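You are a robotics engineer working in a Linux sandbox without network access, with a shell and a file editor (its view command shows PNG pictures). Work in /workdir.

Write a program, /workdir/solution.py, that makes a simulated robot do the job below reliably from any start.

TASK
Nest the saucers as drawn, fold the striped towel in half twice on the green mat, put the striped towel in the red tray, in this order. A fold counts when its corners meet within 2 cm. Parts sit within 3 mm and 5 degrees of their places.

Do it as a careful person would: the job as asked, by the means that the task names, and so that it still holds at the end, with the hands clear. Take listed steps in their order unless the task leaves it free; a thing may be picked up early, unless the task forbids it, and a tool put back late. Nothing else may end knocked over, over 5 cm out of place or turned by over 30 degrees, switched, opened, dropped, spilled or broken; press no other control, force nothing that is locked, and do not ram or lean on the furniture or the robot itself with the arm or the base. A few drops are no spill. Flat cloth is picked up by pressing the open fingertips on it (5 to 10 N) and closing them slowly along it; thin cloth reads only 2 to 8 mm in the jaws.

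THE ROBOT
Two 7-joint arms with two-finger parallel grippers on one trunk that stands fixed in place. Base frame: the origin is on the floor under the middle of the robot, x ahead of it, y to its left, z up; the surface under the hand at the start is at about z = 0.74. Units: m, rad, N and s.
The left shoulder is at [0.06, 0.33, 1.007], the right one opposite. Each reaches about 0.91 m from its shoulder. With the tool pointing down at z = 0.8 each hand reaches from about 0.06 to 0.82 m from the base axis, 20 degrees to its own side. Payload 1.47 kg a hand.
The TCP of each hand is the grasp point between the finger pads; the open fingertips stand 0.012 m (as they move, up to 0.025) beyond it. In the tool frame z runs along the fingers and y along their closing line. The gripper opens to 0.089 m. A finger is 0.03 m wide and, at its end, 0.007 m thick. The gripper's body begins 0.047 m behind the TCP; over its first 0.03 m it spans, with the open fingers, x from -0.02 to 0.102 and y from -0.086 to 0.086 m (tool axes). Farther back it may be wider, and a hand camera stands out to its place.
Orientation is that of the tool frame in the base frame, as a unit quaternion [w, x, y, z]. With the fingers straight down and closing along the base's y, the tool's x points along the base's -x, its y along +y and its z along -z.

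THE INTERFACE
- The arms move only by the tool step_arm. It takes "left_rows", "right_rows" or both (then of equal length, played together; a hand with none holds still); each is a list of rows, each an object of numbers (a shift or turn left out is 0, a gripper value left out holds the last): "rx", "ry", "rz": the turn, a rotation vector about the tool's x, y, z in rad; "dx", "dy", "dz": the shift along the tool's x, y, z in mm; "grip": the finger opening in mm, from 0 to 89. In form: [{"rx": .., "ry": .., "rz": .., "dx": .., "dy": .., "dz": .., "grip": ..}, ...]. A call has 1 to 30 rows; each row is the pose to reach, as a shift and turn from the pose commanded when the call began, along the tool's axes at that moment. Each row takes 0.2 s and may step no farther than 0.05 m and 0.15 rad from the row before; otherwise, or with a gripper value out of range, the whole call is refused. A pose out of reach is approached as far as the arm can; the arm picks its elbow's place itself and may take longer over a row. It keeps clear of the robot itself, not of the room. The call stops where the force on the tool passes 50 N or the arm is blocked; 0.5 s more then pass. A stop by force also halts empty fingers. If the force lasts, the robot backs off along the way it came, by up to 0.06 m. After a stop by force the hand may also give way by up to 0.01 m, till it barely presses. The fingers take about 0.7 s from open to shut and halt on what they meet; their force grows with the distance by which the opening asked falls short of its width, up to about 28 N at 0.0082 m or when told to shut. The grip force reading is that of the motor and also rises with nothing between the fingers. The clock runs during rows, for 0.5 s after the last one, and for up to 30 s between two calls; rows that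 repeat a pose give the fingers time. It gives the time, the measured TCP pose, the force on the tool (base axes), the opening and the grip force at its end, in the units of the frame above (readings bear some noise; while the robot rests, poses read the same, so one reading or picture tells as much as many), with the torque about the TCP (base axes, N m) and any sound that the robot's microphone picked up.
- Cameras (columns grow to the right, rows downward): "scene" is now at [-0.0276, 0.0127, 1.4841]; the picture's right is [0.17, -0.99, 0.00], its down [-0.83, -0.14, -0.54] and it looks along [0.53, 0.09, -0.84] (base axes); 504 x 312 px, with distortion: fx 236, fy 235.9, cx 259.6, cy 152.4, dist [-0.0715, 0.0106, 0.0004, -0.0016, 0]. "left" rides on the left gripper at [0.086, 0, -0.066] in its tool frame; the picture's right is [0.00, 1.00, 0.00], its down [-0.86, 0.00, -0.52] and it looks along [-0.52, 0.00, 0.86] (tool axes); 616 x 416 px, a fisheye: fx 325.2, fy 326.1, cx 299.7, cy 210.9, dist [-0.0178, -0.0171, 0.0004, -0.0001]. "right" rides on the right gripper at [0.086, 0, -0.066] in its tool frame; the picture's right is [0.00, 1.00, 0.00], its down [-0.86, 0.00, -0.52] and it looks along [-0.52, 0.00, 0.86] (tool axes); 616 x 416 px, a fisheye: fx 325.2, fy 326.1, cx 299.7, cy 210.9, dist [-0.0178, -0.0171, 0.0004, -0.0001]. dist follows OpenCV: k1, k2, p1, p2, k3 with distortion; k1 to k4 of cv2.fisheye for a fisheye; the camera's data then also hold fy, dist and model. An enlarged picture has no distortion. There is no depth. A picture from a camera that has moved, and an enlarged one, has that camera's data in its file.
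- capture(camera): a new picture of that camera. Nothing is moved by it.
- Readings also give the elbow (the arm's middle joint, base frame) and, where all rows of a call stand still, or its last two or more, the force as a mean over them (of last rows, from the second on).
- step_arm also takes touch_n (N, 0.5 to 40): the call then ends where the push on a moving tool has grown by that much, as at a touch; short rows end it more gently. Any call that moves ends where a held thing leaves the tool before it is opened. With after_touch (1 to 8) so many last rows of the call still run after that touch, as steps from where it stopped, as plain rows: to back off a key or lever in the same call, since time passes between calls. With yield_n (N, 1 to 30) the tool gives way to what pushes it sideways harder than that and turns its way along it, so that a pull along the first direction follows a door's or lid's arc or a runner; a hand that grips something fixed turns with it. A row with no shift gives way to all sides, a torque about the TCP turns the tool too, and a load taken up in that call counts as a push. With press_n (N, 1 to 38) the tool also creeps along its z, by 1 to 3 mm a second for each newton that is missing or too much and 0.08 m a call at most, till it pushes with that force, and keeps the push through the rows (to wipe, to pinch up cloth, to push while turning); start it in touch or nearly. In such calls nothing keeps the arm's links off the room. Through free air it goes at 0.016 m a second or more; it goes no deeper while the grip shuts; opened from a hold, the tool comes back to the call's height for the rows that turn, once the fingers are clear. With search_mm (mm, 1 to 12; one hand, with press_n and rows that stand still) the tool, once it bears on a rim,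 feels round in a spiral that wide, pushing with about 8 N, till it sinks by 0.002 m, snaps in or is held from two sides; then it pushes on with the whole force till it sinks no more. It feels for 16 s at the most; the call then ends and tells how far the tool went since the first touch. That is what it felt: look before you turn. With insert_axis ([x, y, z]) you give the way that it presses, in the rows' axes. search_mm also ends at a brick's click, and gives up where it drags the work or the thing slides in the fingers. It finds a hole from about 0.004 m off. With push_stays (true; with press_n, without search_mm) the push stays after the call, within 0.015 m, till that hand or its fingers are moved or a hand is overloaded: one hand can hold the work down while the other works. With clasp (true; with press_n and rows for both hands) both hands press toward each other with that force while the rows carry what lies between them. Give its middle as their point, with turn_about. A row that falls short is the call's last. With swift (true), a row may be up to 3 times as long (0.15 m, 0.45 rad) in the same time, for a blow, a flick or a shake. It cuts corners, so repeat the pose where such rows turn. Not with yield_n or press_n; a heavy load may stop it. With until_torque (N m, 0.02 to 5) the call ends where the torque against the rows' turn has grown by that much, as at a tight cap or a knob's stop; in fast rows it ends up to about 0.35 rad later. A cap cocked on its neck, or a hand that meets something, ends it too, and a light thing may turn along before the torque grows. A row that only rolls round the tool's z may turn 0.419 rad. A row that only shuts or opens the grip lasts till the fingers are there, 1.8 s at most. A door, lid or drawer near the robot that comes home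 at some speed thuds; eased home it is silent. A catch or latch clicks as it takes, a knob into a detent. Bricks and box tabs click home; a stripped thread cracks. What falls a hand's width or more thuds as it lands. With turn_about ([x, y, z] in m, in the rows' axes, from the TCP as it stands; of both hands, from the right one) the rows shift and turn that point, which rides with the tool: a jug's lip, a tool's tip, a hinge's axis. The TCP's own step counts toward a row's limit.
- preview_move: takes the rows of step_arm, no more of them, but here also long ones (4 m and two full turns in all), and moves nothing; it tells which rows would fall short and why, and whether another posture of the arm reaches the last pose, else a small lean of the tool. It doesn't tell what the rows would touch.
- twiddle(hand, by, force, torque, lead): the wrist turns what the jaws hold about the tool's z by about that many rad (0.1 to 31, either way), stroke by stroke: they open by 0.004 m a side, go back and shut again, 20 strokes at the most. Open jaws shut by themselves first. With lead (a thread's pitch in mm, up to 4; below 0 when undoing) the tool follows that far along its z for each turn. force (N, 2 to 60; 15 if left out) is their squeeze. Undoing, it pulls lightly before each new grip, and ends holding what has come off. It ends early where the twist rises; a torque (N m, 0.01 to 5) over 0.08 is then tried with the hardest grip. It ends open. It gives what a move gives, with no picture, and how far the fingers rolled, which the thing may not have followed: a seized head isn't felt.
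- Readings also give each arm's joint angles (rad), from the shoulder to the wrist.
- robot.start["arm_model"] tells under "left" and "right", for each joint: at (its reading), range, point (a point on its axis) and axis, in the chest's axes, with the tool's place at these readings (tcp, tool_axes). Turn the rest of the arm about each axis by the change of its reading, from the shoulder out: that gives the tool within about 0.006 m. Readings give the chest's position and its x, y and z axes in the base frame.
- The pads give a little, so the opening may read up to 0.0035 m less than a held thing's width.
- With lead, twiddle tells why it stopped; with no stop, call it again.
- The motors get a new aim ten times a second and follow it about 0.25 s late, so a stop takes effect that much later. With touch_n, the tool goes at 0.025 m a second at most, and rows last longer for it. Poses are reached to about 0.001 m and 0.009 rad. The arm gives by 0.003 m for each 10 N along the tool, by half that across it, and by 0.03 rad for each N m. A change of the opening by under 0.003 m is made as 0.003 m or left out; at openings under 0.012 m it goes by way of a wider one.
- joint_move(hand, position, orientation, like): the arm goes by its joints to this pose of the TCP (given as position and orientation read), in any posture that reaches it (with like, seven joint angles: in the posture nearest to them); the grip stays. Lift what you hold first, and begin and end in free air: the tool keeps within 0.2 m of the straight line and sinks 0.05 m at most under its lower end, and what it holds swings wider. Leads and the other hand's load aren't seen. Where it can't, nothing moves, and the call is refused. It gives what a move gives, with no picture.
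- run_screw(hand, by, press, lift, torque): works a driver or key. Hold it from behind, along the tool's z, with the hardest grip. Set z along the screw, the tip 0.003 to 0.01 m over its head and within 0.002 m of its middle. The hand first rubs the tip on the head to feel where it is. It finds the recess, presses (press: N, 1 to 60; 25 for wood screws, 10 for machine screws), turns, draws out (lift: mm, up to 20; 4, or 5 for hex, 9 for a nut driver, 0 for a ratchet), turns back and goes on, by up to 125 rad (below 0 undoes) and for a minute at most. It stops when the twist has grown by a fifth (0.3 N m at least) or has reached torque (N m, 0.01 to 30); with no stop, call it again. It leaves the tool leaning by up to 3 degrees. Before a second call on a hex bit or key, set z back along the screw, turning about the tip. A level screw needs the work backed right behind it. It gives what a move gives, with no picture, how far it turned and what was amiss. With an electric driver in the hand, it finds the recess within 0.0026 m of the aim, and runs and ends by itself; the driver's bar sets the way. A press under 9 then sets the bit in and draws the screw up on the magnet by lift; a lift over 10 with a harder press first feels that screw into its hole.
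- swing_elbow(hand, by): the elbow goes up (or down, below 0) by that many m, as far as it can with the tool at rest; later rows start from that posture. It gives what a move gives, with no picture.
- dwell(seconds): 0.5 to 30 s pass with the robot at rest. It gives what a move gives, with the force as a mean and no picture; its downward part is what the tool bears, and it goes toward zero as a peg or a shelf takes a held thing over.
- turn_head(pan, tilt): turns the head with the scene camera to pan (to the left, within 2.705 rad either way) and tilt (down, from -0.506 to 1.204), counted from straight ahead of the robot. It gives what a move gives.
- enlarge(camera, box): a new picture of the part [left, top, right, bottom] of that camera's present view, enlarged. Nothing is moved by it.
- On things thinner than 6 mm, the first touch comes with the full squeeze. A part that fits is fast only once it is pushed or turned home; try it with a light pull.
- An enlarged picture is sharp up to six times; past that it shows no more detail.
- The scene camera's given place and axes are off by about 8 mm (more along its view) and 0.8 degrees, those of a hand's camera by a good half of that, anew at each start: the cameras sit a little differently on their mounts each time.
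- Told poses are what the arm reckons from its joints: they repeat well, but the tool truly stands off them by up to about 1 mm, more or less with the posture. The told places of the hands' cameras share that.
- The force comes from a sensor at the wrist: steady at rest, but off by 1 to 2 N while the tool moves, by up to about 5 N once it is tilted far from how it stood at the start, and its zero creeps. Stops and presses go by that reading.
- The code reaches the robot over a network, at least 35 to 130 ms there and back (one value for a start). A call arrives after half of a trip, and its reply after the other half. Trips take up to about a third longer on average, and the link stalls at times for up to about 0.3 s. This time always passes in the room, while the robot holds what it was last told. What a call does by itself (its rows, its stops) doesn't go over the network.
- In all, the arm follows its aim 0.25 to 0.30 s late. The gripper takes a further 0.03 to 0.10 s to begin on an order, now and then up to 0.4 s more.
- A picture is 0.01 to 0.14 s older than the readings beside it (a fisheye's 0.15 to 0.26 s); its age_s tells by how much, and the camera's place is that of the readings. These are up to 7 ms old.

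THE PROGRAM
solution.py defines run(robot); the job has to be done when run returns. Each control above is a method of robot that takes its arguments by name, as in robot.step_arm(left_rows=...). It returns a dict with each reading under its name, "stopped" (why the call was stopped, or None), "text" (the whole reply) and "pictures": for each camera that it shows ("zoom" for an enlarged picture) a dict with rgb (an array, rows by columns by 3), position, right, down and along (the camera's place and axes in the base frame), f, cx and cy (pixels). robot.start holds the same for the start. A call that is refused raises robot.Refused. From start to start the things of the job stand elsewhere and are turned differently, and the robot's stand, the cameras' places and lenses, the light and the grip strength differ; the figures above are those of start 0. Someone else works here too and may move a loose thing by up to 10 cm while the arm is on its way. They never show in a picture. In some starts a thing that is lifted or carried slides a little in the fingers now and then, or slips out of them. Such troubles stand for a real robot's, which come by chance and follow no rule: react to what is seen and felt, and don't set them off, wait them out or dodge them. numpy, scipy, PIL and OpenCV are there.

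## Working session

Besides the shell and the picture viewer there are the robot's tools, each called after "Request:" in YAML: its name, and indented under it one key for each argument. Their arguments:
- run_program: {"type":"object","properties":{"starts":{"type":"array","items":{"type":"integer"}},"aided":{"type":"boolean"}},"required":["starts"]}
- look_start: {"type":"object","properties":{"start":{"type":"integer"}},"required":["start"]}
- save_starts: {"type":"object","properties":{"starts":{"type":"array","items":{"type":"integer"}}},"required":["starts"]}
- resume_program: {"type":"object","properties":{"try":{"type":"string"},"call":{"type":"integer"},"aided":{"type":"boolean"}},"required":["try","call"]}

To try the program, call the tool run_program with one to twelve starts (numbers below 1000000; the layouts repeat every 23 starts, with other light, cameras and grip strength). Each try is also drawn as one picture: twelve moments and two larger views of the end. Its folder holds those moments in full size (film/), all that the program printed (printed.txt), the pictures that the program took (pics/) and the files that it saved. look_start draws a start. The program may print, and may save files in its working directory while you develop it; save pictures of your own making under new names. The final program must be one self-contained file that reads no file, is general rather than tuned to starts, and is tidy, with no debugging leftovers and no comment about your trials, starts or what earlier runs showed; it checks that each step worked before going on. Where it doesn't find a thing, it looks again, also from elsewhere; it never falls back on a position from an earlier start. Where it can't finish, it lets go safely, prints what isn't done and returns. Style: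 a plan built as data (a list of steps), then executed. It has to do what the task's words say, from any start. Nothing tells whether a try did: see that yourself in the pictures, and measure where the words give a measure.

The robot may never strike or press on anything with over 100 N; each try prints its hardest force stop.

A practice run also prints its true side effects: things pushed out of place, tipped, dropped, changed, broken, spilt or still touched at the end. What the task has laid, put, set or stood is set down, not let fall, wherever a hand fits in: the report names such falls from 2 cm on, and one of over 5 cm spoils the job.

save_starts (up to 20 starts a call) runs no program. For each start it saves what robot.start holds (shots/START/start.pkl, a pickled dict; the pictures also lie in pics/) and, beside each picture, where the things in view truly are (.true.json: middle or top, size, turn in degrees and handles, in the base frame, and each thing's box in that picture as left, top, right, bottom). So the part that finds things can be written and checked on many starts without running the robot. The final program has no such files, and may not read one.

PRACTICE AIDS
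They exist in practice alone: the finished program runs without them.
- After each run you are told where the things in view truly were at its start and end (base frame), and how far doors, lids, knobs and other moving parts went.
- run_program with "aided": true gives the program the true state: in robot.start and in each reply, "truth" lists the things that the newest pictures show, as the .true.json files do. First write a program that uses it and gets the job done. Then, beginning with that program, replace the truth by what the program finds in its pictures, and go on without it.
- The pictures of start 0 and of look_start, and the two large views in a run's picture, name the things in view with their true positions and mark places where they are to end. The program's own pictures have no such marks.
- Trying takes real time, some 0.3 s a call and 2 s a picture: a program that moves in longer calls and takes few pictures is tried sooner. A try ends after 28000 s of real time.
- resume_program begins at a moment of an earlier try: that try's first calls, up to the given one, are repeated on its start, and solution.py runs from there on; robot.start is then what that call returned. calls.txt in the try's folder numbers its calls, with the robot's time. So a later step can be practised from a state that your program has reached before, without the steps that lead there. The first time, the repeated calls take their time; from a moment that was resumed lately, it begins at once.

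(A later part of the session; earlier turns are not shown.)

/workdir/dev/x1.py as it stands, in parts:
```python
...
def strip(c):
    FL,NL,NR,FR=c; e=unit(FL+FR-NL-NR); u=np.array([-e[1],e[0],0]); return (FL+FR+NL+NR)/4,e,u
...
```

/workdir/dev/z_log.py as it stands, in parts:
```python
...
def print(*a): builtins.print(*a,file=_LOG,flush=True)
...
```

```bash
cd /workdir; cat solution.py | sed -n 520,990p
```

```text
        pale = rgb.min(-1) / 255 * (saturation < 0.17)
        score = ring_mean(pale, 0.0, 0.026, cell) - ring_mean(pale, 0.031, 0.040, cell)
        score -= 2 * ring_mean(saturation > 0.3, 0.0, 0.026, cell)
        score -= 0.7 * ring_mean((saturation > 0.5) & ~is_mat(rgb), 0.024, 0.031, cell)
    elif name == "stand":
        brown = (hue_gap(hue, 22) < 25) & (saturation > 0.2)
        score = ring_mean(brown, 0.0, 0.040, cell) - ring_mean(brown, 0.046, 0.056, cell)
    else:
        tinted = np.clip(saturation - 0.14, 0, 0.3) / 0.3 * np.exp(-(hue_gap(hue, HUES[name]) / 15) ** 2)
        score = ring_mean(tinted, 0.025, 0.030, cell) - 1.5 * ring_mean(saturation > 0.25, 0.0, 0.021, cell)
    places = []
    while len(places) < count and score.max() > 0.08:
        places.append(points[np.unravel_index(np.argmax(score), score.shape)])
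        score[np.linalg.norm(points - places[-1], axis=-1) < 0.03] = 0.0
    return places


def rim_edges(view, shape, centre, axis, search):
    """Rays to the edges that are seen near a rim."""
    offsets = np.arange(-search - 0.001, search + 0.0011, 0.0002)
    lines = centre + spokes(axis)[:, None] * (shape.edge + offsets[:, None])
    rgb = cv2.GaussianBlur(view.colours(lines), (9, 1), 1.5)
    if shape is SAUCER:
        rising = hue_and_saturation(rgb)[1] * 200
    elif shape is LID:
        rising = -rgb.min(-1)
    else:
        rising = rgb[..., 1] * 0.6 - rgb[..., 0] * 1.4
    strength = rising[:, 6:] - rising[:, :-6]
    best = np.argmax(strength * np.exp(-0.5 * (offsets[3:-3] / search) ** 2), axis=1)
    found = []
    for line, profile, i in zip(lines, strength, best):
        if 0 < i < len(profile) - 1 and profile[i] > 10:
            near = slice(max(i - 4, 0), i + 5)
            weights = np.maximum(profile[near] - 0.7 * profile[i], 0)
            found.append(unit(weights @ line[3:-3][near] / weights.sum() - view.position))
    return np.array(found)


def fit_round(view, shape, centre, axis=Z, height_spread=0.003, tilt_spread=0.2):
    """Fit a rim to the picture, from a guess that is good to some millimetres."""
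    def unpack(values):
        return values[:3], unit(np.r_[values[3:], 1.0])

    def misses(values):
        middle, normal = unpack(values)
        offset = view.position - middle
        return np.linalg.norm(offset - rays * (offset @ normal / (rays @ normal))[:, None], axis=1) - shape.edge

    def residuals(values, tolerance):
        miss = misses(values) / tolerance
        return np.r_[0.6 * np.sign(miss) * np.sqrt(np.log1p(miss ** 2)),
                     (values[2] - guess[2]) / height_spread, (values[3:] - guess[3:]) / tilt_spread]

    values = guess = np.r_[centre, axis[:2] / axis[2]]
    for search in (0.006, 0.004, 0.002, 0.001):
        rays = rim_edges(view, shape, *unpack(values), search)
        if len(rays) < 15:
            return Sighting(centre, axis, 0.0)
        values = least_squares(residuals, values, args=(search / 3.5,), x_scale=[0.001] * 3 + [0.03] * 2,
                               max_nfev=15).x
    return Sighting(*unpack(values), float(np.sum(np.abs(misses(values)) < 0.0006)) / len(spokes(Z)))


def looks_like(view, name, sighting):
    """Whether a fitted rim is well seen and holds the colours of the named thing."""
    def colours(radii):
        return hue_and_saturation(true_colours(view, sighting.centre + spokes(sighting.axis)[:, None] * np.c_[radii]))

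    if sighting.support < 0.45:
        return False
    if name == "stand":
        hue, saturation = colours([0.032, 0.035, 0.038])
        return np.mean((hue_gap(hue, 22) < 25) & (saturation > 0.12)) > 0.5
    if np.median(colours([0.008, 0.014, 0.020])[1]) > 0.25:
        return False
    hue, saturation = colours([0.026, 0.0265] if name == "lid" else [0.026, 0.027, 0.028])
    if name == "lid":
        return np.mean(saturation > 0.3) < 0.2
    return np.mean((saturation > 0.3) & (hue_gap(hue, HUES[name]) < (22 if name in ("green", "blue") else 12))) > 0.35


def find_round(view, name, centre, half, **spreads):
    """The named thing within a square about centre, at about that height; None if it is not seen there."""
    for place in candidates(view, name, centre, half):
        sighting = fit_round(view, shape_of(name), place, **spreads)
        if looks_like(view, name, sighting):
            return sighting
    return None


# ---------------------------------------------------------------------------------------------- the towel in a picture

CELL = 0.0015


class Towel(namedtuple("Towel", "far_left near_left near_right far_right")):
    """The outline of the towel as it lies. Its stripes run from its right edge to its left."""

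    @property
    def centre(self):
        return np.mean(self, axis=0)

    @property
    def ahead(self):
        return level(self.far_left + self.far_right - self.near_left - self.near_right)

    @property
    def left(self):
        return level(self.far_left + self.near_left - self.far_right - self.near_right)

    def misfit(self, depth, width):
        """By how much the worst of its edges differs from those of a rectangle of this size."""
        edges = [apart(self[i], self[(i + 1) % 4]) for i in range(4)]
        return np.abs(np.array(edges) - [depth, width, depth, width]).max()


def is_stripe(rgb):
    over_red, over_blue = tints(rgb)
    return (over_blue < -0.25) & (over_red - over_blue > 0.38)


def closed(mask, size):
    disc = cv2.getStructuringElement(cv2.MORPH_ELLIPSE, (size, size))
    return cv2.morphologyEx(mask.astype(np.uint8), cv2.MORPH_CLOSE, disc) > 0


def towel_ground(mat):
    """The part of the table where the towel can lie."""
    return grid(at(mat.point(0.06, 0.16), TABLE + 0.003), 0.32, 0.39, CELL)


def towel_patch(view, mat, points):
    """Which of the points the towel covers, and which its stripes."""
    rgb = cv2.GaussianBlur(view.colours(points), (5, 5), 0.8)
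    stripes = tidy(is_stripe(rgb), 3) > 0
    striped = largest_patch(closed(stripes, 41))
    between = tidy(striped & ~stripes, 9) > 0
    if between.sum() < 200:
        return None, None
    colours = np.stack(tints(rgb), -1)
    inset = mat.inset(points)
    white = np.median(colours[between], axis=0)
    wood = np.median(colours[(inset < -0.01) & (inset > -0.04) & (mat.local(points)[..., 0] > 0.2)], axis=0)
    pale = np.linalg.norm(colours - white, axis=-1) < 0.55 * np.linalg.norm(wood - white)
    brightness = np.median(rgb[between][:, 0])
    near_stripes = cv2.distanceTransform((~striped).astype(np.uint8), cv2.DIST_L2, 3) * CELL < 0.075
    cloth = np.where(inset > 0.003, ~is_mat(rgb) & ~is_red(rgb), pale & (rgb[..., 0] > 0.3 * brightness))
    patch = largest_patch(tidy(closed((cloth | stripes) & near_stripes, 5), 5))
    return patch, stripes & patch


def stripe_direction(stripes):
    """The direction of the stripes: toward the left or, once the towel has been turned for the tray, ahead."""
    by_x, by_y = np.gradient(cv2.GaussianBlur(stripes.astype(np.float32), (0, 0), 2.5))
    direction = leftward(along(0.5 * np.arctan2(2 * np.sum(by_x * by_y), np.sum(by_x ** 2 - by_y ** 2))))
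    return direction if direction @ (X + Y) > 0 else -direction


def find_towel(view, mat):
    """The towel's outline; None if it is not seen."""
    points = towel_ground(mat)
    patch, stripes = towel_patch(view, mat, points)
    if patch is None:
        return None
    left = stripe_direction(stripes)
    covered = at(np.zeros(2), TABLE) + points[patch] * [1, 1, 0]
    corners = []
    for ahead_sign, left_sign in ((1, 1), (-1, 1), (-1, -1), (1, -1)):
        outward = level(left * left_sign - leftward(left) * ahead_sign)
        corners.append(covered[np.argsort(covered @ outward)[-6:]].mean(0) + outward * 0.003)
    return Towel(*corners)


def has_moved(shows, before, after, points):
    """Whether a colour shows where it did not before. Arms in the view only hide things, so they do not count."""
    old, new = (shows(cv2.GaussianBlur(view.colours(points), (5, 5), 0.8)) for view in (before, after))
    strange = tidy(new & ~cv2.dilate(old.astype(np.uint8), np.ones((5, 5), np.uint8)).astype(bool), 3)
    return strange.sum() > 0.025 * old.sum()


# ---------------------------------------------------------------------------------------------- the job's state

class Job:
    """The robot, and what is known about the table."""

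    def __init__(self, robot):
        self.arms, self.eyes = Arms(robot), Eyes(robot)
        self.mat = None
        self.stack = None
        self.nested = []
        self.handled = set()
        self.watched = None
        self.towel_view = None

    def hand_view(self):
        self.arms.settle()
        return self.eyes.look("right")

    def table_view(self):
        return self.eyes.enlarge(self.watched, 0.25, 0.30)


def survey(job):
    """Find the mat, and learn from its edges how the cameras sit on their mounts."""
    arms, eyes = job.arms, job.eyes
    arms.unwind()
    for aim in ((0.5, 0.0), (0.5, -0.3), (0.5, 0.3), (0.8, 0.0)):
        mat = rough_mat(eyes.aim_head(aim))
        if mat is not None:
            break
    else:
        raise Trouble("the green mat is not in sight")
    eyes.aim_head(mat.centre)
    views = [eyes.enlarge(mat.point(0.0, 0.04), 0.25, 0.30)]
    for yaw, ahead, height in ((-1.5 * PI, 0.0, 0.96), (-PI, -0.02, 0.96), (-0.3, 0.03, 0.90), (-PI / 2, 0.0, 0.96)):
        arms.move({"right": pose(at(mat.point(ahead, -0.14), height), yaw)}, grip=89)
        views.append(job.hand_view())
    job.mat, mounts = calibrate(views, mat)
    eyes.mounts.update(mounts)


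# ---------------------------------------------------------------------------------------------- nesting

NESTING_ORDER = ("blue", "green", "yellow", "orange", "red", "lid")
LOOKING_HEIGHT = 0.06
GIVE_AT_TOUCH = 0.0003

# How a thing is held: the gap to come with, to squeeze with and that it then reads; the fingertips' height over its
# rim; and how much nearer to the hand's camera the rim looks, since its near side shows from a slant.
Hold = namedtuple("Hold", "wide tight width tips slant")
BY_THE_WALL = Hold(76, 54, 58, -0.011, 0.0005)
BY_THE_KNOB = Hold(40, 8, 13, 0.007, 0.0025)


def hold_of(name):
    return BY_THE_KNOB if name == "lid" else BY_THE_WALL


def upright(sighting):
    """The sighting, with a tilt that is too small to be told from none left out."""
    return sighting._replace(axis=Z) if sighting.axis[2] > np.cos(0.045) else sighting


def loose_things(job):
    """Where the scene camera shows the stand, if it is still bare, and the things that are not yet nested."""
    job.arms.park()
    centre = at(job.mat.point(-0.02, -0.30), BOARD + SAUCER.rim)
    view = job.eyes.enlarge(centre, 0.28, 0.30)
    places = {}
    for name in ("stand",) * (not job.nested) + NESTING_ORDER[len(job.nested):]:
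        taken = [found[0] for found in places.values() if found]
        places[name] = [place for place in candidates(view, name, at(centre, BOARD + shape_of(name).rim), 0.32)
                        if job.mat.local(place)[0] > -0.24 and not hidden_by_stack(job, view, place)
                        and all(apart(place, other) > 0.03 for other in taken)]
    return places


def search_places(job, name):
    """Places from which the hand's camera covers the board and the table around it."""
    return [at(job.mat.point(ahead, left), BOARD + shape_of(name).rim)
            for ahead, left in ((0.1, -0.33), (0.1, -0.48), (-0.1, -0.48), (-0.1, -0.33), (-0.1, -0.18), (0.1, -0.18))]


def hidden_by_stack(job, view, place):
    if not job.nested:
        return False
    ray = (view.position - place) / (view.position - place)[2]
    return min(apart(place + ray * (height - place[2]), job.stack.centre)
               for height in np.linspace(BOARD + 0.02, job.stack.centre[2], 5)) < 0.03


def free_yaw(place, hold, neighbours, stack):
    """The yaw at which the fingers keep clear of the neighbours, and the gripper's body of the stack."""
    def room(point, yaw, low, high):
        local = (point - place) @ tool_axes(yaw, (0.0, 0.0))[:, :2]
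        local[1] = abs(local[1])
        return np.linalg.norm(local - np.clip(local, low, high))

    def merit(yaw):
        gaps = [room(point, yaw, (-0.015, 0.0), (0.015, hold.wide / 2000 + 0.012)) - 0.03 for point in neighbours]
        if stack is not None:
            gaps.append(0.5 * (room(stack, yaw, (-0.02, 0.0), (0.102, 0.086)) - 0.025))
        return min(gaps + [0.015]) - 0.002 * abs(yaw - liked)

    outward = heading(place - SHOULDERS["right"])
    if apart(place, SHOULDERS["right"]) < SHORTEST_REACH + 0.08:
        liked, yaws = outward - PI, outward - PI + np.arange(-0.7, 0.71, 0.1)
    else:
        liked, yaws = -PI / 2, np.arange(-5.0, outward - 0.6, 0.1)
    return max(yaws, key=merit)


def travel(job, goal, **options):
    """Take the right hand to a pose by a way that passes over the stack."""
    arms = job.arms
    now, height = arms.pose("right"), job.stack.centre[2] + 0.035 if job.stack else 0.0
    height = max(height, TABLE + 0.055)
    way = [np.r_[at(point, max(point[2], height)), point[3:]] for point in (now, goal)]
    return arms.follow({"right": way + [goal]}, 0.035, **options)


def look_for(job, name, guesses, choose_yaw, **spreads):
    """Find a thing with the hand's camera, and end looking at it from straight over it."""
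    for guess in guesses:
        for _ in range(4):
            travel(job, pose(guess + Z * LOOKING_HEIGHT, choose_yaw(guess)), grip=hold_of(name).wide)
            seen = find_round(job.hand_view(), name, guess, 0.15, **spreads)
            if seen is None:
                break
            if apart(seen.centre, guess) < 0.012:
                return upright(seen)
            guess = seen.centre
    raise Trouble(f"the {name} part is not in sight")


def grasp_of(job, name, seen):
    """The pose that grips a thing with the jaws square to its axis, and how far the arm's reach pitches the fingers."""
    hold, yaw = hold_of(name), job.arms.pose("right")[3]
    square = tool_axes(yaw, lean_of(-seen.axis))
    for pitch in sorted(np.arange(-30, 31) * 0.02, key=abs):
        tips = seen.centre + seen.axis * (hold.tips + max(0.0, 0.015 * abs(pitch) - 0.004))
        grasp = pose(tips, yaw, lean_of(square @ [np.sin(pitch), 0.0, np.cos(pitch)]), hold.width)
        if np.array_equal(within_reach("right", grasp), grasp):
            return grasp, abs(pitch)
    raise Trouble(f"the {name} part is out of reach")


def pick_up(job, name, seen):
    """Grip a thing and lift it. Returns its rim and axis in the tool's axes."""
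    arms, hold = job.arms, hold_of(name)
    grasp = grasp_of(job, name, seen)[0]
    arms.move({"right": shifted(grasp, seen.axis * 0.03)}, 0.02)
    blocked = arms.move({"right": grasp}, 0.01, touch_n=5)
    again = fit_round(job.hand_view(), shape_of(name), seen.centre, seen.axis)
    if blocked or again.support < 0.35 or apart(again.centre, seen.centre) > 0.007:
        raise Trouble(f"the {name} part is not between the fingers")
    arms.grip(["right"], hold.tight)
    check_held(job, name)
    held = (seen.centre - arms.pose("right")[:3]) @ arms.axes("right"), seen.axis @ arms.axes("right")
    arms.move({"right": shifted(arms.pose("right"), Z * 0.035)}, 0.015)
    check_held(job, name)
    return held


def bring_out(job, name, seen, neighbours):
    """Set a thing that cannot be gripped squarely where it lies on a free spot of the mat."""
    arms = job.arms
    spots = [job.mat.point(ahead, left) for ahead in (-0.14, -0.07, 0.0) for left in (-0.19, -0.12)]
    spot = max(spots, key=lambda point: min([apart(point, other) for other in neighbours] + [0.09])
               + min(apart(point, SHOULDERS["right"]), 0.3) - 0.01 * apart(point, seen.centre))
    spot = at(spot, TABLE + shape_of(name).rim)
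    down = holding(spot, Z, arms.pose("right")[3], pick_up(job, name, seen))
    arms.follow({"right": [shifted(down, Z * 0.045), shifted(down, Z * 0.015)]}, 0.025)
    arms.move({"right": shifted(down, -Z * 0.008)}, 0.004, touch_n=3)
    release(job, name)
    return spot


def check_held(job, name):
    if not hold_of(name).tight + 1.2 < job.arms.gap("right") < hold_of(name).width + 4:
        raise Trouble(f"the {name} part is not in the fingers")


def release(job, name):
    """Open a hair first: a light thing may jump as the squeeze ends, and the fingers then still cage it."""
    for gap in (hold_of(name).width + 1, hold_of(name).wide):
        job.arms.grip(["right"], gap)


def see_held(job, name, view):
    """The held thing's rim and axis, in the tool's axes and from the fingertips."""
    check_held(job, name)
    hold, axes, tips = hold_of(name), job.arms.axes("right"), job.arms.pose("right")[:3]
    centre = tips + axes[:, 2] * (hold.tips + finger_length(hold.width) - FINGER)
    seen = max((fit_round(view, shape_of(name), centre + axes[:, 0] * shift, -axes[:, 2])
                for shift in (0.0, -0.006, 0.006)), key=lambda sighting: round(sighting.support, 1))
    if seen.support < 0.4:
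        raise Trouble(f"the {name} part does not show in the fingers")
    return (seen.centre - tips) @ axes - X * hold.slant, upright(seen).axis @ axes


def see_stack(job, view, half):
    """Find the top of the stack again; it may have been moved."""
    name = job.nested[-1] if job.nested else "stand"
    seen = find_round(view, name, job.stack.centre, half, axis=job.stack.axis, height_spread=0.002, tilt_spread=0.03)
    return seen and upright(seen)


def holding(centre, axis, yaw, held):
    """The hand's pose that brings a held thing's rim to this centre and axis."""
    lean = np.zeros(2)
    for _ in range(4):
        lean += (tool_axes(yaw, lean) @ held[1] - axis)[:2]
    return pose(centre - tool_axes(yaw, lean) @ held[0], yaw, lean)


def home_of(job, name):
    """Where the rim of a thing is when it sits on top of the stack."""
    below = shape_of(job.nested[-1] if job.nested else "stand")
    rise = below.seat - below.rim + shape_of(name).rim - (0.0015 if name == "lid" else 0.0)
    return job.stack.centre + job.stack.axis * rise


def sits_home(job, name, seen):
    offset = seen.centre - home_of(job, name)
    return np.hypot(*offset[:2]) < 0.005 and abs(offset[2]) < 0.003 and seen.axis @ job.stack.axis > np.cos(0.065)


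def seat(job, name, neighbours):
    """Lower the held thing's foot into the hollow on top of the stack."""
    arms = job.arms
    for _ in range(5):
        yaw = free_yaw(job.stack.centre, hold_of(name), neighbours, None)
        travel(job, pose(job.stack.centre + along(yaw) * 0.055 + Z * (0.05 + hold_of(name).tips), yaw))
        view = job.hand_view()
        held, stack = see_held(job, name, view), see_stack(job, view, 0.15)
        if stack is None:
            raise Trouble("the stack is not in sight")
        moved = apart(stack.centre, job.stack.centre)
        if moved > 0.003 or not job.nested:
            job.stack = stack
        if moved > 0.012:
            continue
        askew = stack.centre - job.stack.centre
        plumbing = np.clip(askew, -0.0008, 0.0008) * [1, 1, 0]
        give = level(stack.centre - SHOULDERS["right"]) * GIVE_AT_TOUCH
        home = holding(home_of(job, name) + askew - plumbing - give, job.stack.axis, yaw, held)
        arms.follow({"right": [shifted(home, Z * 0.025), shifted(home, Z * 0.012)]}, 0.015)
        arms.move({"right": shifted(home, Z * 0.009)})
        check_held(job, name)
        touched = arms.move({"right": shifted(home, -Z * 0.005)}, 0.002, touch_n=3)
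        if touched and arms.pose("right")[2] - home[2] < 0.0022:
            return
        if touched:
            arms.press(["right"], 4)
            if arms.pose("right")[2] - home[2] < 0.002:
                arms.move({"right": shifted(arms.pose("right"), Z * 0.002)})
                return
        arms.rise(["right"], home[2] + 0.025, 0.01)
    raise Trouble(f"the {name} part does not go into its place")


def nest(job, name):
    """Put one saucer, or the lid, on the stack."""
    arms, hold = job.arms, hold_of(name)
    places = loose_things(job)
    neighbours = [found[0] for other, found in places.items() if found and other not in (name, "stand")]
    if not job.nested and name not in job.handled:
        job.stack = look_for(job, "stand", places["stand"] + search_places(job, "stand"), lambda place: -PI / 2,
                             tilt_spread=0.03)

    def choose_yaw(place):
        return free_yaw(place, hold, neighbours, job.stack.centre if apart(place, job.stack.centre) > 0.03 else None)

    guesses = [home_of(job, name)] * (name in job.handled) + places[name] + search_places(job, name)
    seen = look_for(job, name, guesses, choose_yaw, height_spread=0.006)
    if not sits_home(job, name, seen):
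        if grasp_of(job, name, seen)[1] > 0.07 or (name == "lid" and seen.axis[2] < np.cos(0.06)):
            seen = look_for(job, name, [bring_out(job, name, seen, neighbours)], choose_yaw)
        pick_up(job, name, seen)
        job.handled.add(name)
        seat(job, name, neighbours)
        release(job, name)
        arms.rise(["right"], home_of(job, name)[2] + LOOKING_HEIGHT, 0.02)
        seen = find_round(job.hand_view(), name, home_of(job, name), 0.05, axis=job.stack.axis)
        if seen is None or not sits_home(job, name, seen):
            raise Trouble(f"the {name} part does not sit in its place")
    job.stack = job.stack._replace(centre=home_of(job, name))
    job.nested.append(name)
```

```bash
cd /workdir; cat solution.py | sed -n 990,1390p
```

```text
# ---------------------------------------------------------------------------------------------- handling cloth

def see_towel(job, around=(0.0, 0.04), **camera_sides):
    """Park the hands, facing as asked, and find the towel around a place, given from the mat's middle."""
    job.arms.park(**camera_sides)
    job.watched = job.mat.point(*around)
    job.towel_view = job.table_view()
    towel = find_towel(job.towel_view, job.mat)
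    if towel is None:
        raise Trouble("the towel is not in sight")
    return towel


def press_on_towel(job, poses, gap, force):
    """Set the open fingertips down at these poses and press, unless the towel has been moved meanwhile."""
    arms = job.arms
    low = {}
    for hand, goal in poses.items():
        lean = within_reach(hand, goal)[4:]
        low[hand] = pose(goal[:3] + Z * (0.003 + 0.015 * np.linalg.norm(lean)), goal[3], lean, gap)
    arms.move({hand: shifted(goal, Z * 0.057) for hand, goal in low.items()}, grip=gap)
    arms.move({hand: shifted(goal, Z * 0.027) for hand, goal in low.items()}, 0.02)
    if has_moved(is_stripe, job.towel_view, job.table_view(), towel_ground(job.mat)):
        raise Trouble("the towel has been moved")
    arms.move(low, 0.02, touch_n=15)
    arms.press(poses, force)


def closing_gaps(gap):
    return [float(narrower) for narrower in np.arange(gap - 3.1, 11, -3.1)] + [0.0, 0.0]


def check_cloth_held(arms, hands):
    if min(arms.gap(hand) for hand in hands) < 0.8:
        raise Trouble("the towel is not in the fingers")


def pinch(job, poses, gap, force):
    """Gather a pleat of flat cloth between the fingers."""
    press_on_towel(job, poses, gap, force)
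    job.arms.step({hand: [{"grip": narrower} for narrower in closing_gaps(gap)] for hand in poses}, press_n=force)


def bite(job, holds, inward, gap, force, cant, most_lean):
    """Take an edge: one finger holds the cloth down while the other, lower by cant, ploughs in under it.

    holds gives for each hand the place of the inner finger and the yaw."""
    def jaws(place, yaw, opening):
        lean = inward[:2] * min(most_lean, cant * 1000 / (max(opening, 8) + 7))
        across = tool_axes(yaw, lean)[:, 1]
        return pose(place - across * np.sign(across @ inward) * max(opening, 6) / 2000, yaw, lean)

    first = {hand: jaws(place, yaw, gap) for hand, (place, yaw) in holds.items()}
    press_on_towel(job, {hand: np.r_[at(start, TABLE), start[3:]] for hand, start in first.items()}, gap, force)
    job.arms.step({hand: [dict(row(first[hand], jaws(place, yaw, narrower)), grip=narrower)
                          for narrower in closing_gaps(gap)] for hand, (place, yaw) in holds.items()}, press_n=force)


def shut_firmly(arms, hands):
    """Fingers may halt on cloth with hardly any squeeze; opened a little and shut again, they close fully."""
    arms.settle()
    for _ in range(3):
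        weak = [hand for hand in hands if arms.readings[hand + "_finger_force"] < 12]
        if weak:
            arms.step({hand: [{"grip": arms.gap(hand) + 3.1}, {"grip": 0.0}] for hand in weak})


def lift_cloth(arms, hands):
    shut_firmly(arms, hands)
    arms.move({hand: np.r_[at(arms.pose(hand), TABLE + 0.046), arms.pose(hand)[3:]] for hand in hands}, 0.01, grip=0)
    check_cloth_held(arms, hands)


def carry_cloth(arms, paths, stride):
    stopped = arms.follow(paths, stride)
    if stopped:
        raise Trouble(f"carrying the towel was stopped: {stopped}")
    check_cloth_held(arms, paths)


def carry_stages(arms, stages, stride):
    carry_cloth(arms, {hand: [stage[hand] for stage in stages] for hand in stages[0]}, stride)


# ---------------------------------------------------------------------------------------------- folding

CLOSEST_CORNERS = 0.30
SPINE_ROLL = 0.002
SPINE_LEAN, RAMP_HEIGHT = 0.7, 0.105
SCOOP_LEAN, SCOOP_GAP, SCOOP_DEPTH = 0.85, 86, 0.02
SCOOP_WIDTH, CORNER_WIDTH = 0.095, 0.048

# The way of the near edge over to the far one: the share of the distance, the height, the right hand's lean and the
# left hand's turn.
FLIP = ((0.06, 0.05, 0.68, 0.5), (0.185, 0.088, 0.5, 0.85), (0.35, 0.11, 0.25, 1.2), (0.6, 0.11, 0.0, 1.7),
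        (0.85, 0.073, -0.28, 2.15), (1.0, 0.014, -0.4, 2.4))


def check_shape(towel, depth, width, complaint, tolerance=0.033):
    if towel.misfit(depth, width) > tolerance:
        raise Trouble(complaint)


def check_folded_once(towel):
    """An end of the spine may stay curled where it was pinched; that shortens an edge but parts no corners."""
    check_shape(towel, TOWEL_DEPTH, TOWEL_WIDTH / 2, "the towel does not lie folded once", 0.06)


def folding_place(mat):
    """Where the open towel lies wholly on the mat and best within reach of both hands."""
    return np.array([np.clip(0.47, mat.centre[0] - 0.045, mat.centre[0] + 0.045),
                     np.clip(0.0, mat.centre[1] - 0.025, mat.centre[1] + 0.025), TABLE])


def lies_ready(towel, mat):
    """Whether the towel lies open, smooth and square at the folding place."""
    return (towel.misfit(TOWEL_DEPTH + 0.002, TOWEL_WIDTH) < 0.01 and towel.left[1] > np.cos(0.07)
            and apart(towel.centre, folding_place(mat)) < 0.025)


def drag_in(job, towel):
    """Drag the towel onto the mat by the middle of its right edge."""
    arms = job.arms
    ahead = level(towel.far_right - towel.near_right)
    start = towel.far_right - ahead * TOWEL_DEPTH / 2 + leftward(ahead) * 0.03
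    end = folding_place(job.mat) - Y * (TOWEL_WIDTH / 2 - 0.03)
    press_on_towel(job, {"right": pose(start + Z * 0.002, facing("right", leftward(ahead)))}, 89, 6)
    height = arms.pose("right")[2]
    for point in (start + (end - start) * [1, 0.55, 0], end):
        arms.move({"right": pose(at(point, height), facing("right", Y))}, 0.02, press_n=6)


def pull_edge(job, corners, outward, reach):
    """Press near two corners, and draw them taut to lie square, this far from the folding place."""
    arms = job.arms
    if apart(*corners.values()) < CLOSEST_CORNERS:
        raise Trouble("the towel's corners lie too close together for both hands")
    left = level(corners["left"] - corners["right"])
    inward = leftward(left) * (outward @ X)
    press_on_towel(job, {hand: pose(corners[hand] + inward * 0.025 - left * SIDE[hand] * 0.035 + Z * 0.002,
                                    facing(hand, -left * SIDE[hand])) for hand in HANDS}, 20, 5)
    middle = folding_place(job.mat) + outward * (reach - 0.025)
    spare = max(0.0, (middle - (corners["left"] + corners["right"]) / 2) @ outward + 0.025)
    for short in (spare / 2, 0.0):
        arms.move({hand: pose(at(middle - outward * short + Y * SIDE[hand] * (TOWEL_WIDTH / 2 - 0.034),
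                                 arms.pose(hand)[2]), facing(hand, -Y * SIDE[hand])) for hand in HANDS},
                  0.012, press_n=5)


def spread(job):
    """Bring the towel to the folding place, and draw it smooth by its far and its near corners."""
    towel = see_towel(job, left=-Y, right=Y)
    if towel.centre[1] - folding_place(job.mat)[1] > 0.06:
        drag_in(job, towel)
        towel = see_towel(job, left=-Y, right=Y)
    if not lies_ready(towel, job.mat):
        pull_edge(job, {"left": towel.far_left, "right": towel.far_right}, X, TOWEL_DEPTH / 2 + 0.035)
        towel = see_towel(job, left=-Y, right=Y)
        pull_edge(job, {"left": towel.near_left, "right": towel.near_right}, -X, TOWEL_DEPTH / 2)
        if not lies_ready(see_towel(job, left=-X, right=X), job.mat):
            raise Trouble("the towel does not lie smooth on the mat")


def fold_across(job):
    """Lift the towel by its middle line till the halves hang together, and lay it down with the spine to the left."""
    arms = job.arms
    ends = {"left": -1, "right": 1}
    towel = see_towel(job, left=-X, right=X)
    check_shape(towel, TOWEL_DEPTH, TOWEL_WIDTH, "the towel does not lie open")
    ahead = -leftward(towel.left)
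    holds = {"left": (towel.near_left + towel.near_right) / 2 + ahead * 0.022 - towel.left * SPINE_ROLL,
             "right": (towel.far_left + towel.far_right) / 2 - ahead * 0.022 - towel.left * SPINE_ROLL}
    pinch(job, {hand: pose(holds[hand] + Z * 0.002, facing(hand, ahead * ends[hand])) for hand in HANDS}, 44, 6)
    lift_cloth(arms, HANDS)

    def line(y, height, lean):
        middle = np.array([folding_place(job.mat)[0], y, TABLE + height])
        return {hand: pose(middle + X * end * apart(*holds.values()) / 2, facing(hand, X * end), -Y * lean)
                for hand, end in ends.items()}

    touchdown = max(-0.14, job.mat.centre[1] - 0.22)
    raised = {hand: pose(at(arms.pose(hand), TABLE + 0.15), arms.pose(hand)[3]) for hand in HANDS}
    hanging = [line(y, 0.222, 0.0) for y in ((towel.centre[1] + touchdown) / 2, touchdown)]
    carry_stages(arms, [raised] + hanging, 0.015)
    carry_stages(arms, [line(touchdown + 0.01, 0.205, 0.0), line(touchdown + 0.21, 0.008, 0.3)], 0.012)
    arms.grip(HANDS, 25)
    arms.draw_back(HANDS, 0.07)
    arms.move({"left": shifted(arms.pose("left"), Y * 0.1)})
    check_folded_once(see_towel(job, left=X, right=Y))


def take_near_edge(job, towel):
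    """The left hand raises the spine's near end; the right one slides a finger under both layers and grips them.

    On its way toward the corner that finger drags the lower layer along, so it goes too far and comes back."""
    arms = job.arms
    ahead = towel.ahead
    left = leftward(ahead)
    spine = towel.near_left + ahead * 0.022 - left * 0.028

    def holder(shift, height):
        return pose(spine + shift + Z * height, facing("left", ahead), -left * SPINE_LEAN)

    def scoop(depth, inward, height, gap=SCOOP_GAP, lean=SCOOP_LEAN):
        lower_tip = towel.near_right + ahead * depth + left * inward + Z * height
        middle = lower_tip + (ahead * np.cos(lean) + Z * np.sin(lean)) * (gap / 2000 + 0.007)
        return pose(middle, facing("right", left), ahead * lean, gap)

    bite(job, {"left": (spine, facing("left", ahead))}, -left, 44, 9, 0.005, 0.18)
    lift_cloth(arms, ["left"])
    carry_stages(arms, [{"left": holder(ahead * 0.01 - left * 0.03, RAMP_HEIGHT)}], 0.012)
    arms.move({"right": scoop(-0.04, -0.02, 0.12, lean=0.0)}, grip=SCOOP_GAP)
    arms.raise_elbow("right", 0.2)
    arms.follow({"right": [scoop(-0.05, 0.03, 0.02), scoop(-0.035, SCOOP_WIDTH, 0.002)]}, 0.02)
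    for inward in (SCOOP_WIDTH, CORNER_WIDTH - 0.01):
        arms.move({"right": scoop(SCOOP_DEPTH, inward, 0.002)}, 0.01)
    under = (SCOOP_DEPTH + 0.003, CORNER_WIDTH, 0.003)
    arms.move({"left": holder(-left * 0.014, 0.04), "right": scoop(*under)}, 0.01)
    arms.step({"right": [dict(row(arms.pose("right"), scoop(*under, max(gap, 4))), grip=float(gap))
                         for gap in [*range(SCOOP_GAP - 8, 10, -8), 0, 0]]})
    shut_firmly(arms, ["right"])
    towed = np.r_[at(arms.pose("right")[:3] - ahead * 0.025, TABLE + 0.018), arms.pose("right")[3:]]
    carry_stages(arms, [{"left": holder(-ahead * 0.025 - left * 0.006, 0.022), "right": towed}], 0.01)


def fold_ahead(job):
    """Take both layers by their near edge, draw them taut, and lay that edge on the far one."""
    arms = job.arms
    towel = see_towel(job, left=X, right=Y)
    check_folded_once(towel)
    far_edge = apart(towel.far_left, towel.far_right)
    take_near_edge(job, towel)
    towel = find_towel(job.table_view(), job.mat)
    if towel is None or not far_edge - 0.03 < apart(towel.far_left, towel.far_right) < TOWEL_WIDTH / 2 + 0.03:
        raise Trouble("the towel's far edge is not in sight")
    left = level(towel.far_left - towel.far_right)
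    ahead = -leftward(left)
    tips = {hand: at(arms.pose(hand), TABLE) for hand in HANDS}
    aside = (towel.far_right - tips["right"]) @ left + CORNER_WIDTH + 0.003
    ways = {hand: ahead * (2 * (towel.far_right - tips[hand]) @ ahead - TOWEL_DEPTH) + left * aside for hand in HANDS}
    carry_stages(arms, [{
        "left": pose(tips["left"] + ways["left"] * share + Z * (height + 0.005), facing("left", ahead) + turn,
                     -left * SPINE_LEAN),
        "right": pose(tips["right"] + ways["right"] * share + Z * height, facing("right", left), ahead * lean),
    } for share, height, lean, turn in FLIP], 0.012)
    arms.grip(HANDS, 25)
    away = {"left": [-arms.axes("left")[:, 2] * back for back in (0.03, 0.08)],
            "right": [ahead * 0.012 + Z * 0.02, ahead * 0.02 + Z * 0.07]}
    arms.follow({hand: [shifted(arms.pose(hand), shift) for shift in away[hand]] for hand in HANDS}, 0.012)
    check_shape(see_towel(job, left=Y), TOWEL_DEPTH / 2, TOWEL_WIDTH / 2, "the second fold does not lie right")


# ---------------------------------------------------------------------------------------------- into the tray

BY_THE_TRAY, IN_THE_TRAY = (0.12, 0.06), (0.2, 0.375)
FARTHEST_SLIDE = 0.75

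# The way of the folded towel's spine across the tray: how far left of its middle, the height and the fingers' lean.
TOW = ((-0.14, 0.06, 0.2), (-0.06, 0.06, 0.2), (-0.02, 0.045, 0.2), (0.06, 0.04, 0.2), (0.06, 0.016, 0.6))
PUSH_BACK = ((0.01, 0.016, 0.6), (0.023, 0.016, 0.6))

# A stroke toward the side wall: how far left of the tray's middle it begins and ends.
STROKE_FROM, STROKE_TO, STROKES = -0.069, -0.084, 3


def see_tray(job):
    """Find the tray; it may have been moved."""
    for half in (0.22, 0.35):
        tray = find_tray(job.eyes.enlarge(at(job.mat.point(*IN_THE_TRAY), TRAY_RIM), half, half))
        if tray is not None:
            return tray
    raise Trouble("the red tray is not in sight")


def line_up(job):
    """Slide the folded towel, flat under the fingertips, till it lies beside the tray with its last fold toward it.

    The top layer runs a little ahead of the others, so the slide ends toward the open edge, where it falls short."""
    arms = job.arms
    for _ in range(3):
        towel, tray = see_towel(job, BY_THE_TRAY, left=Y), see_tray(job)
        place = at(tray.point(0.0, -0.268), TABLE)
        place[0] = min(place[0], FARTHEST_SLIDE)
        on_the_tray = tray.inset(towel).max() > 0.0
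        if on_the_tray or (apart(towel.centre, place) < 0.035 and towel.left @ tray.axes[0] > np.cos(0.15)):
            return towel, tray
        middle = towel.centre - leftward(towel.left) * 0.008
        press_on_towel(job, {"left": pose(middle + Z * 0.006, facing("left", towel.left))}, 89, 9)
        for nearer, stride in ((0.025, 0.02), (-0.015, 0.045)):
            goal = pose(at(place + tray.axes[1] * nearer, arms.pose("left")[2]), facing("left", tray.axes[0]))
            arms.move({"left": goal}, stride, press_n=9)
    raise Trouble("the towel does not lie ready beside the tray")


def stow(job):
    """Draw the folded towel by its last fold over the tray's side wall, and push it back to even it at that wall."""
    arms = job.arms
    towel, tray = line_up(job)
    forward = leftward(towel.left)
    place = (towel.near_left + towel.near_right) / 2 - forward * 0.03
    bite(job, {"left": (place, facing("left", towel.left))}, -forward, 46, 9, 0.007, 0.18)
    lift_cloth(arms, ["left"])

    def over(left, height, lean):
        goal = pose(at(tray.point(0.0, left), TABLE + height), facing("left", tray.axes[0]), -tray.axes[1] * lean)
        return shifted(goal, Z * 0.02 * abs(within_reach("left", goal)[4] - goal[4]))

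    carry_cloth(arms, {"left": [over(*stage) for stage in TOW if stage[0] > min(tray.local(place)[1], 0.05)]}, 0.02)
    for stage in PUSH_BACK:
        carry_cloth(arms, {"left": [over(*stage)]}, 0.01)
    arms.grip(["left"], 22)
    arms.draw_back(["left"], 0.08)
    see_stowed(job)


def see_stowed(job):
    towel, tray = see_towel(job, IN_THE_TRAY, left=Y), see_tray(job)
    if tray.inset(towel).min() < -0.02:
        raise Trouble("the towel does not lie in the tray")
    return towel, tray


def even_corners(job):
    """Towing draws the top layer's corner back: stroke it lightly toward the wall, which holds the other three.

    The fingers bear on the very edge, so that the layers below cannot buckle and the top one slides on them."""
    arms = job.arms
    towel, tray = see_stowed(job)
    ahead = tray.local(towel.far_right)[0] + 0.014

    def over(left, height):
        return pose(at(tray.point(ahead, left), height), facing("left", tray.axes[1]))

    arms.move({"left": over(STROKE_FROM, TABLE + 0.08)}, grip=0)
    for _ in range(STROKES):
        arms.follow({"left": [over(STROKE_FROM, TABLE + height) for height in (0.035, 0.015)]}, 0.02)
        arms.move({"left": over(STROKE_FROM, TABLE + 0.008)}, 0.0005, touch_n=1)
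        arms.settle()
        height = arms.pose("left")[2]
        arms.follow({"left": [over(STROKE_TO, height), over(STROKE_TO, height + 0.01)]}, 0.003)
    arms.move({"left": over(STROKE_TO, TABLE + 0.08)}, 0.01, grip=20)
    see_stowed(job)


# ---------------------------------------------------------------------------------------------- the plan

# A step that fails is tried again, so many times in all, from the step that lies so many places back.
Step = namedtuple("Step", "title action arguments tries back", defaults=((), 3, 0))

PLAN = [
    Step("survey the table", survey),
    *[Step(f"nest the {name} part", nest, (name,), tries=5) for name in NESTING_ORDER],
    Step("spread the towel on the mat", spread, tries=6),
    Step("fold the towel once", fold_across, back=1),
    Step("fold the towel again", fold_ahead),
    Step("put the towel in the tray", stow),
    Step("even the towel's corners", even_corners),
]


def let_go(job):
    """Set down whatever is held, open the hands and take them clear."""
    arms = job.arms

    def set_down(hand):
        if arms.holds(hand):
            arms.move({hand: np.r_[at(arms.pose(hand), TABLE), arms.pose(hand)[3:]]}, 0.01, touch_n=4)
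            arms.grip([hand], min(arms.gap(hand) + 20, 89))

    def back_off(hand):
        if arms.pose(hand)[2] < TABLE + 0.2:
            arms.grip([hand], np.clip(arms.gap(hand), 25, 89))
            arms.draw_back([hand], 0.04)

    for action in [partial(part, hand) for part in (set_down, back_off) for hand in HANDS] + [arms.park]:
        try:
            action()
        except (Trouble, arms.robot.Refused) as trouble:
            print(f"while letting go: {trouble}")


def run(robot):
    job = Job(robot)
    failures = Counter()
    number = 0
    while number < len(PLAN):
        step = PLAN[number]
        try:
            step.action(job, *step.arguments)
            number += 1
        except (Trouble, robot.Refused) as trouble:
            print(f"{step.title}: {trouble}")
            let_go(job)
            failures[number] += 1
            if failures[number] == step.tries:
                print("Not done:", "; ".join(later.title for later in PLAN[number:]))
                return
            number -= step.back
    print("Done.")
```

```bash
cd /workdir; grep -h -B2 -A3 -E "^W .*edges" runs/1[3-9]*/log.txt | awk 'length<220' | grep -E "edges|spread|pull|drag" | python3 -c "
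import sys,re
prev=None
for l in sys.stdin:
    m=re.search(r'edges \[([^\]]*)\]',l)
    if m:
        v=[float(x) for x in re.findall(r'-?[\d.]+',m.group(1))]
        if len(v)==4 and min(v[1],v[3])<320 and max(v)>250 and max(v[1],v[3])>240: print(l.strip())
" | head -50; ls runs | tail -5
```

```text
W 23 at [-131,336] rot 10 edges [300,265,302,311] true [296,388,299,342]
W 23 at [-91,336] rot 10 edges [300,265,303,311] true [296,388,299,342]
W 22 at [-80,298] rot -10 edges [308,307,297,435] true [287,408,294,414]
W 22 at [-118,307] rot 1 edges [368,297,302,393] true [299,405,300,397]
W 22 at [-125,280] rot -2 edges [346,179,304,279] true [301,343,299,366]
W 23 at [-50,301] rot 12 edges [299,259,304,310] true [251,418,299,367]
W 23 at [-59,275] rot -6 edges [332,161,295,280] true [298,331,291,370]
W 22 at [-67,229] rot 14 edges [264,351,303,293] true [245,414,299,409]
W 22 at [-79,298] rot -10 edges [310,305,297,432] true [287,408,294,414]
W 23 at [-69,291] rot -3 edges [334,280,275,419] true [298,416,268,423]
W 23 at [-50,302] rot 12 edges [299,260,304,311] true [251,418,299,367]
W 22 at [-63,228] rot -1 edges [279,261,301,284] true [296,413,287,404]
W 22 at [-68,229] rot 14 edges [263,351,303,293] true [245,414,299,409]
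W 23 at [-69,291] rot -3 edges [333,283,275,418] true [298,416,268,423]
W 22 at [-4,224] rot 16 edges [310,311,304,254] true [275,418,299,389]
W 22 at [-162,331] rot -4 edges [327,206,269,341] true [300,314,262,359]
W 23 at [-58,276] rot -6 edges [333,162,295,282] true [298,331,291,370]
W 22 at [-160,332] rot -4 edges [327,204,269,340] true [300,314,262,359]
W 22 at [-68,229] rot 14 edges [263,351,303,292] true [245,414,299,409]
202_start1007
202_start1008
202_start1009
202_start1010
202_start1011
```

```bash
cd /workdir; cat src/*.py > solution.py; cp solution.py dev/clean_v3.py; python3 -m py_compile solution.py && echo ok
```

```text
ok
```

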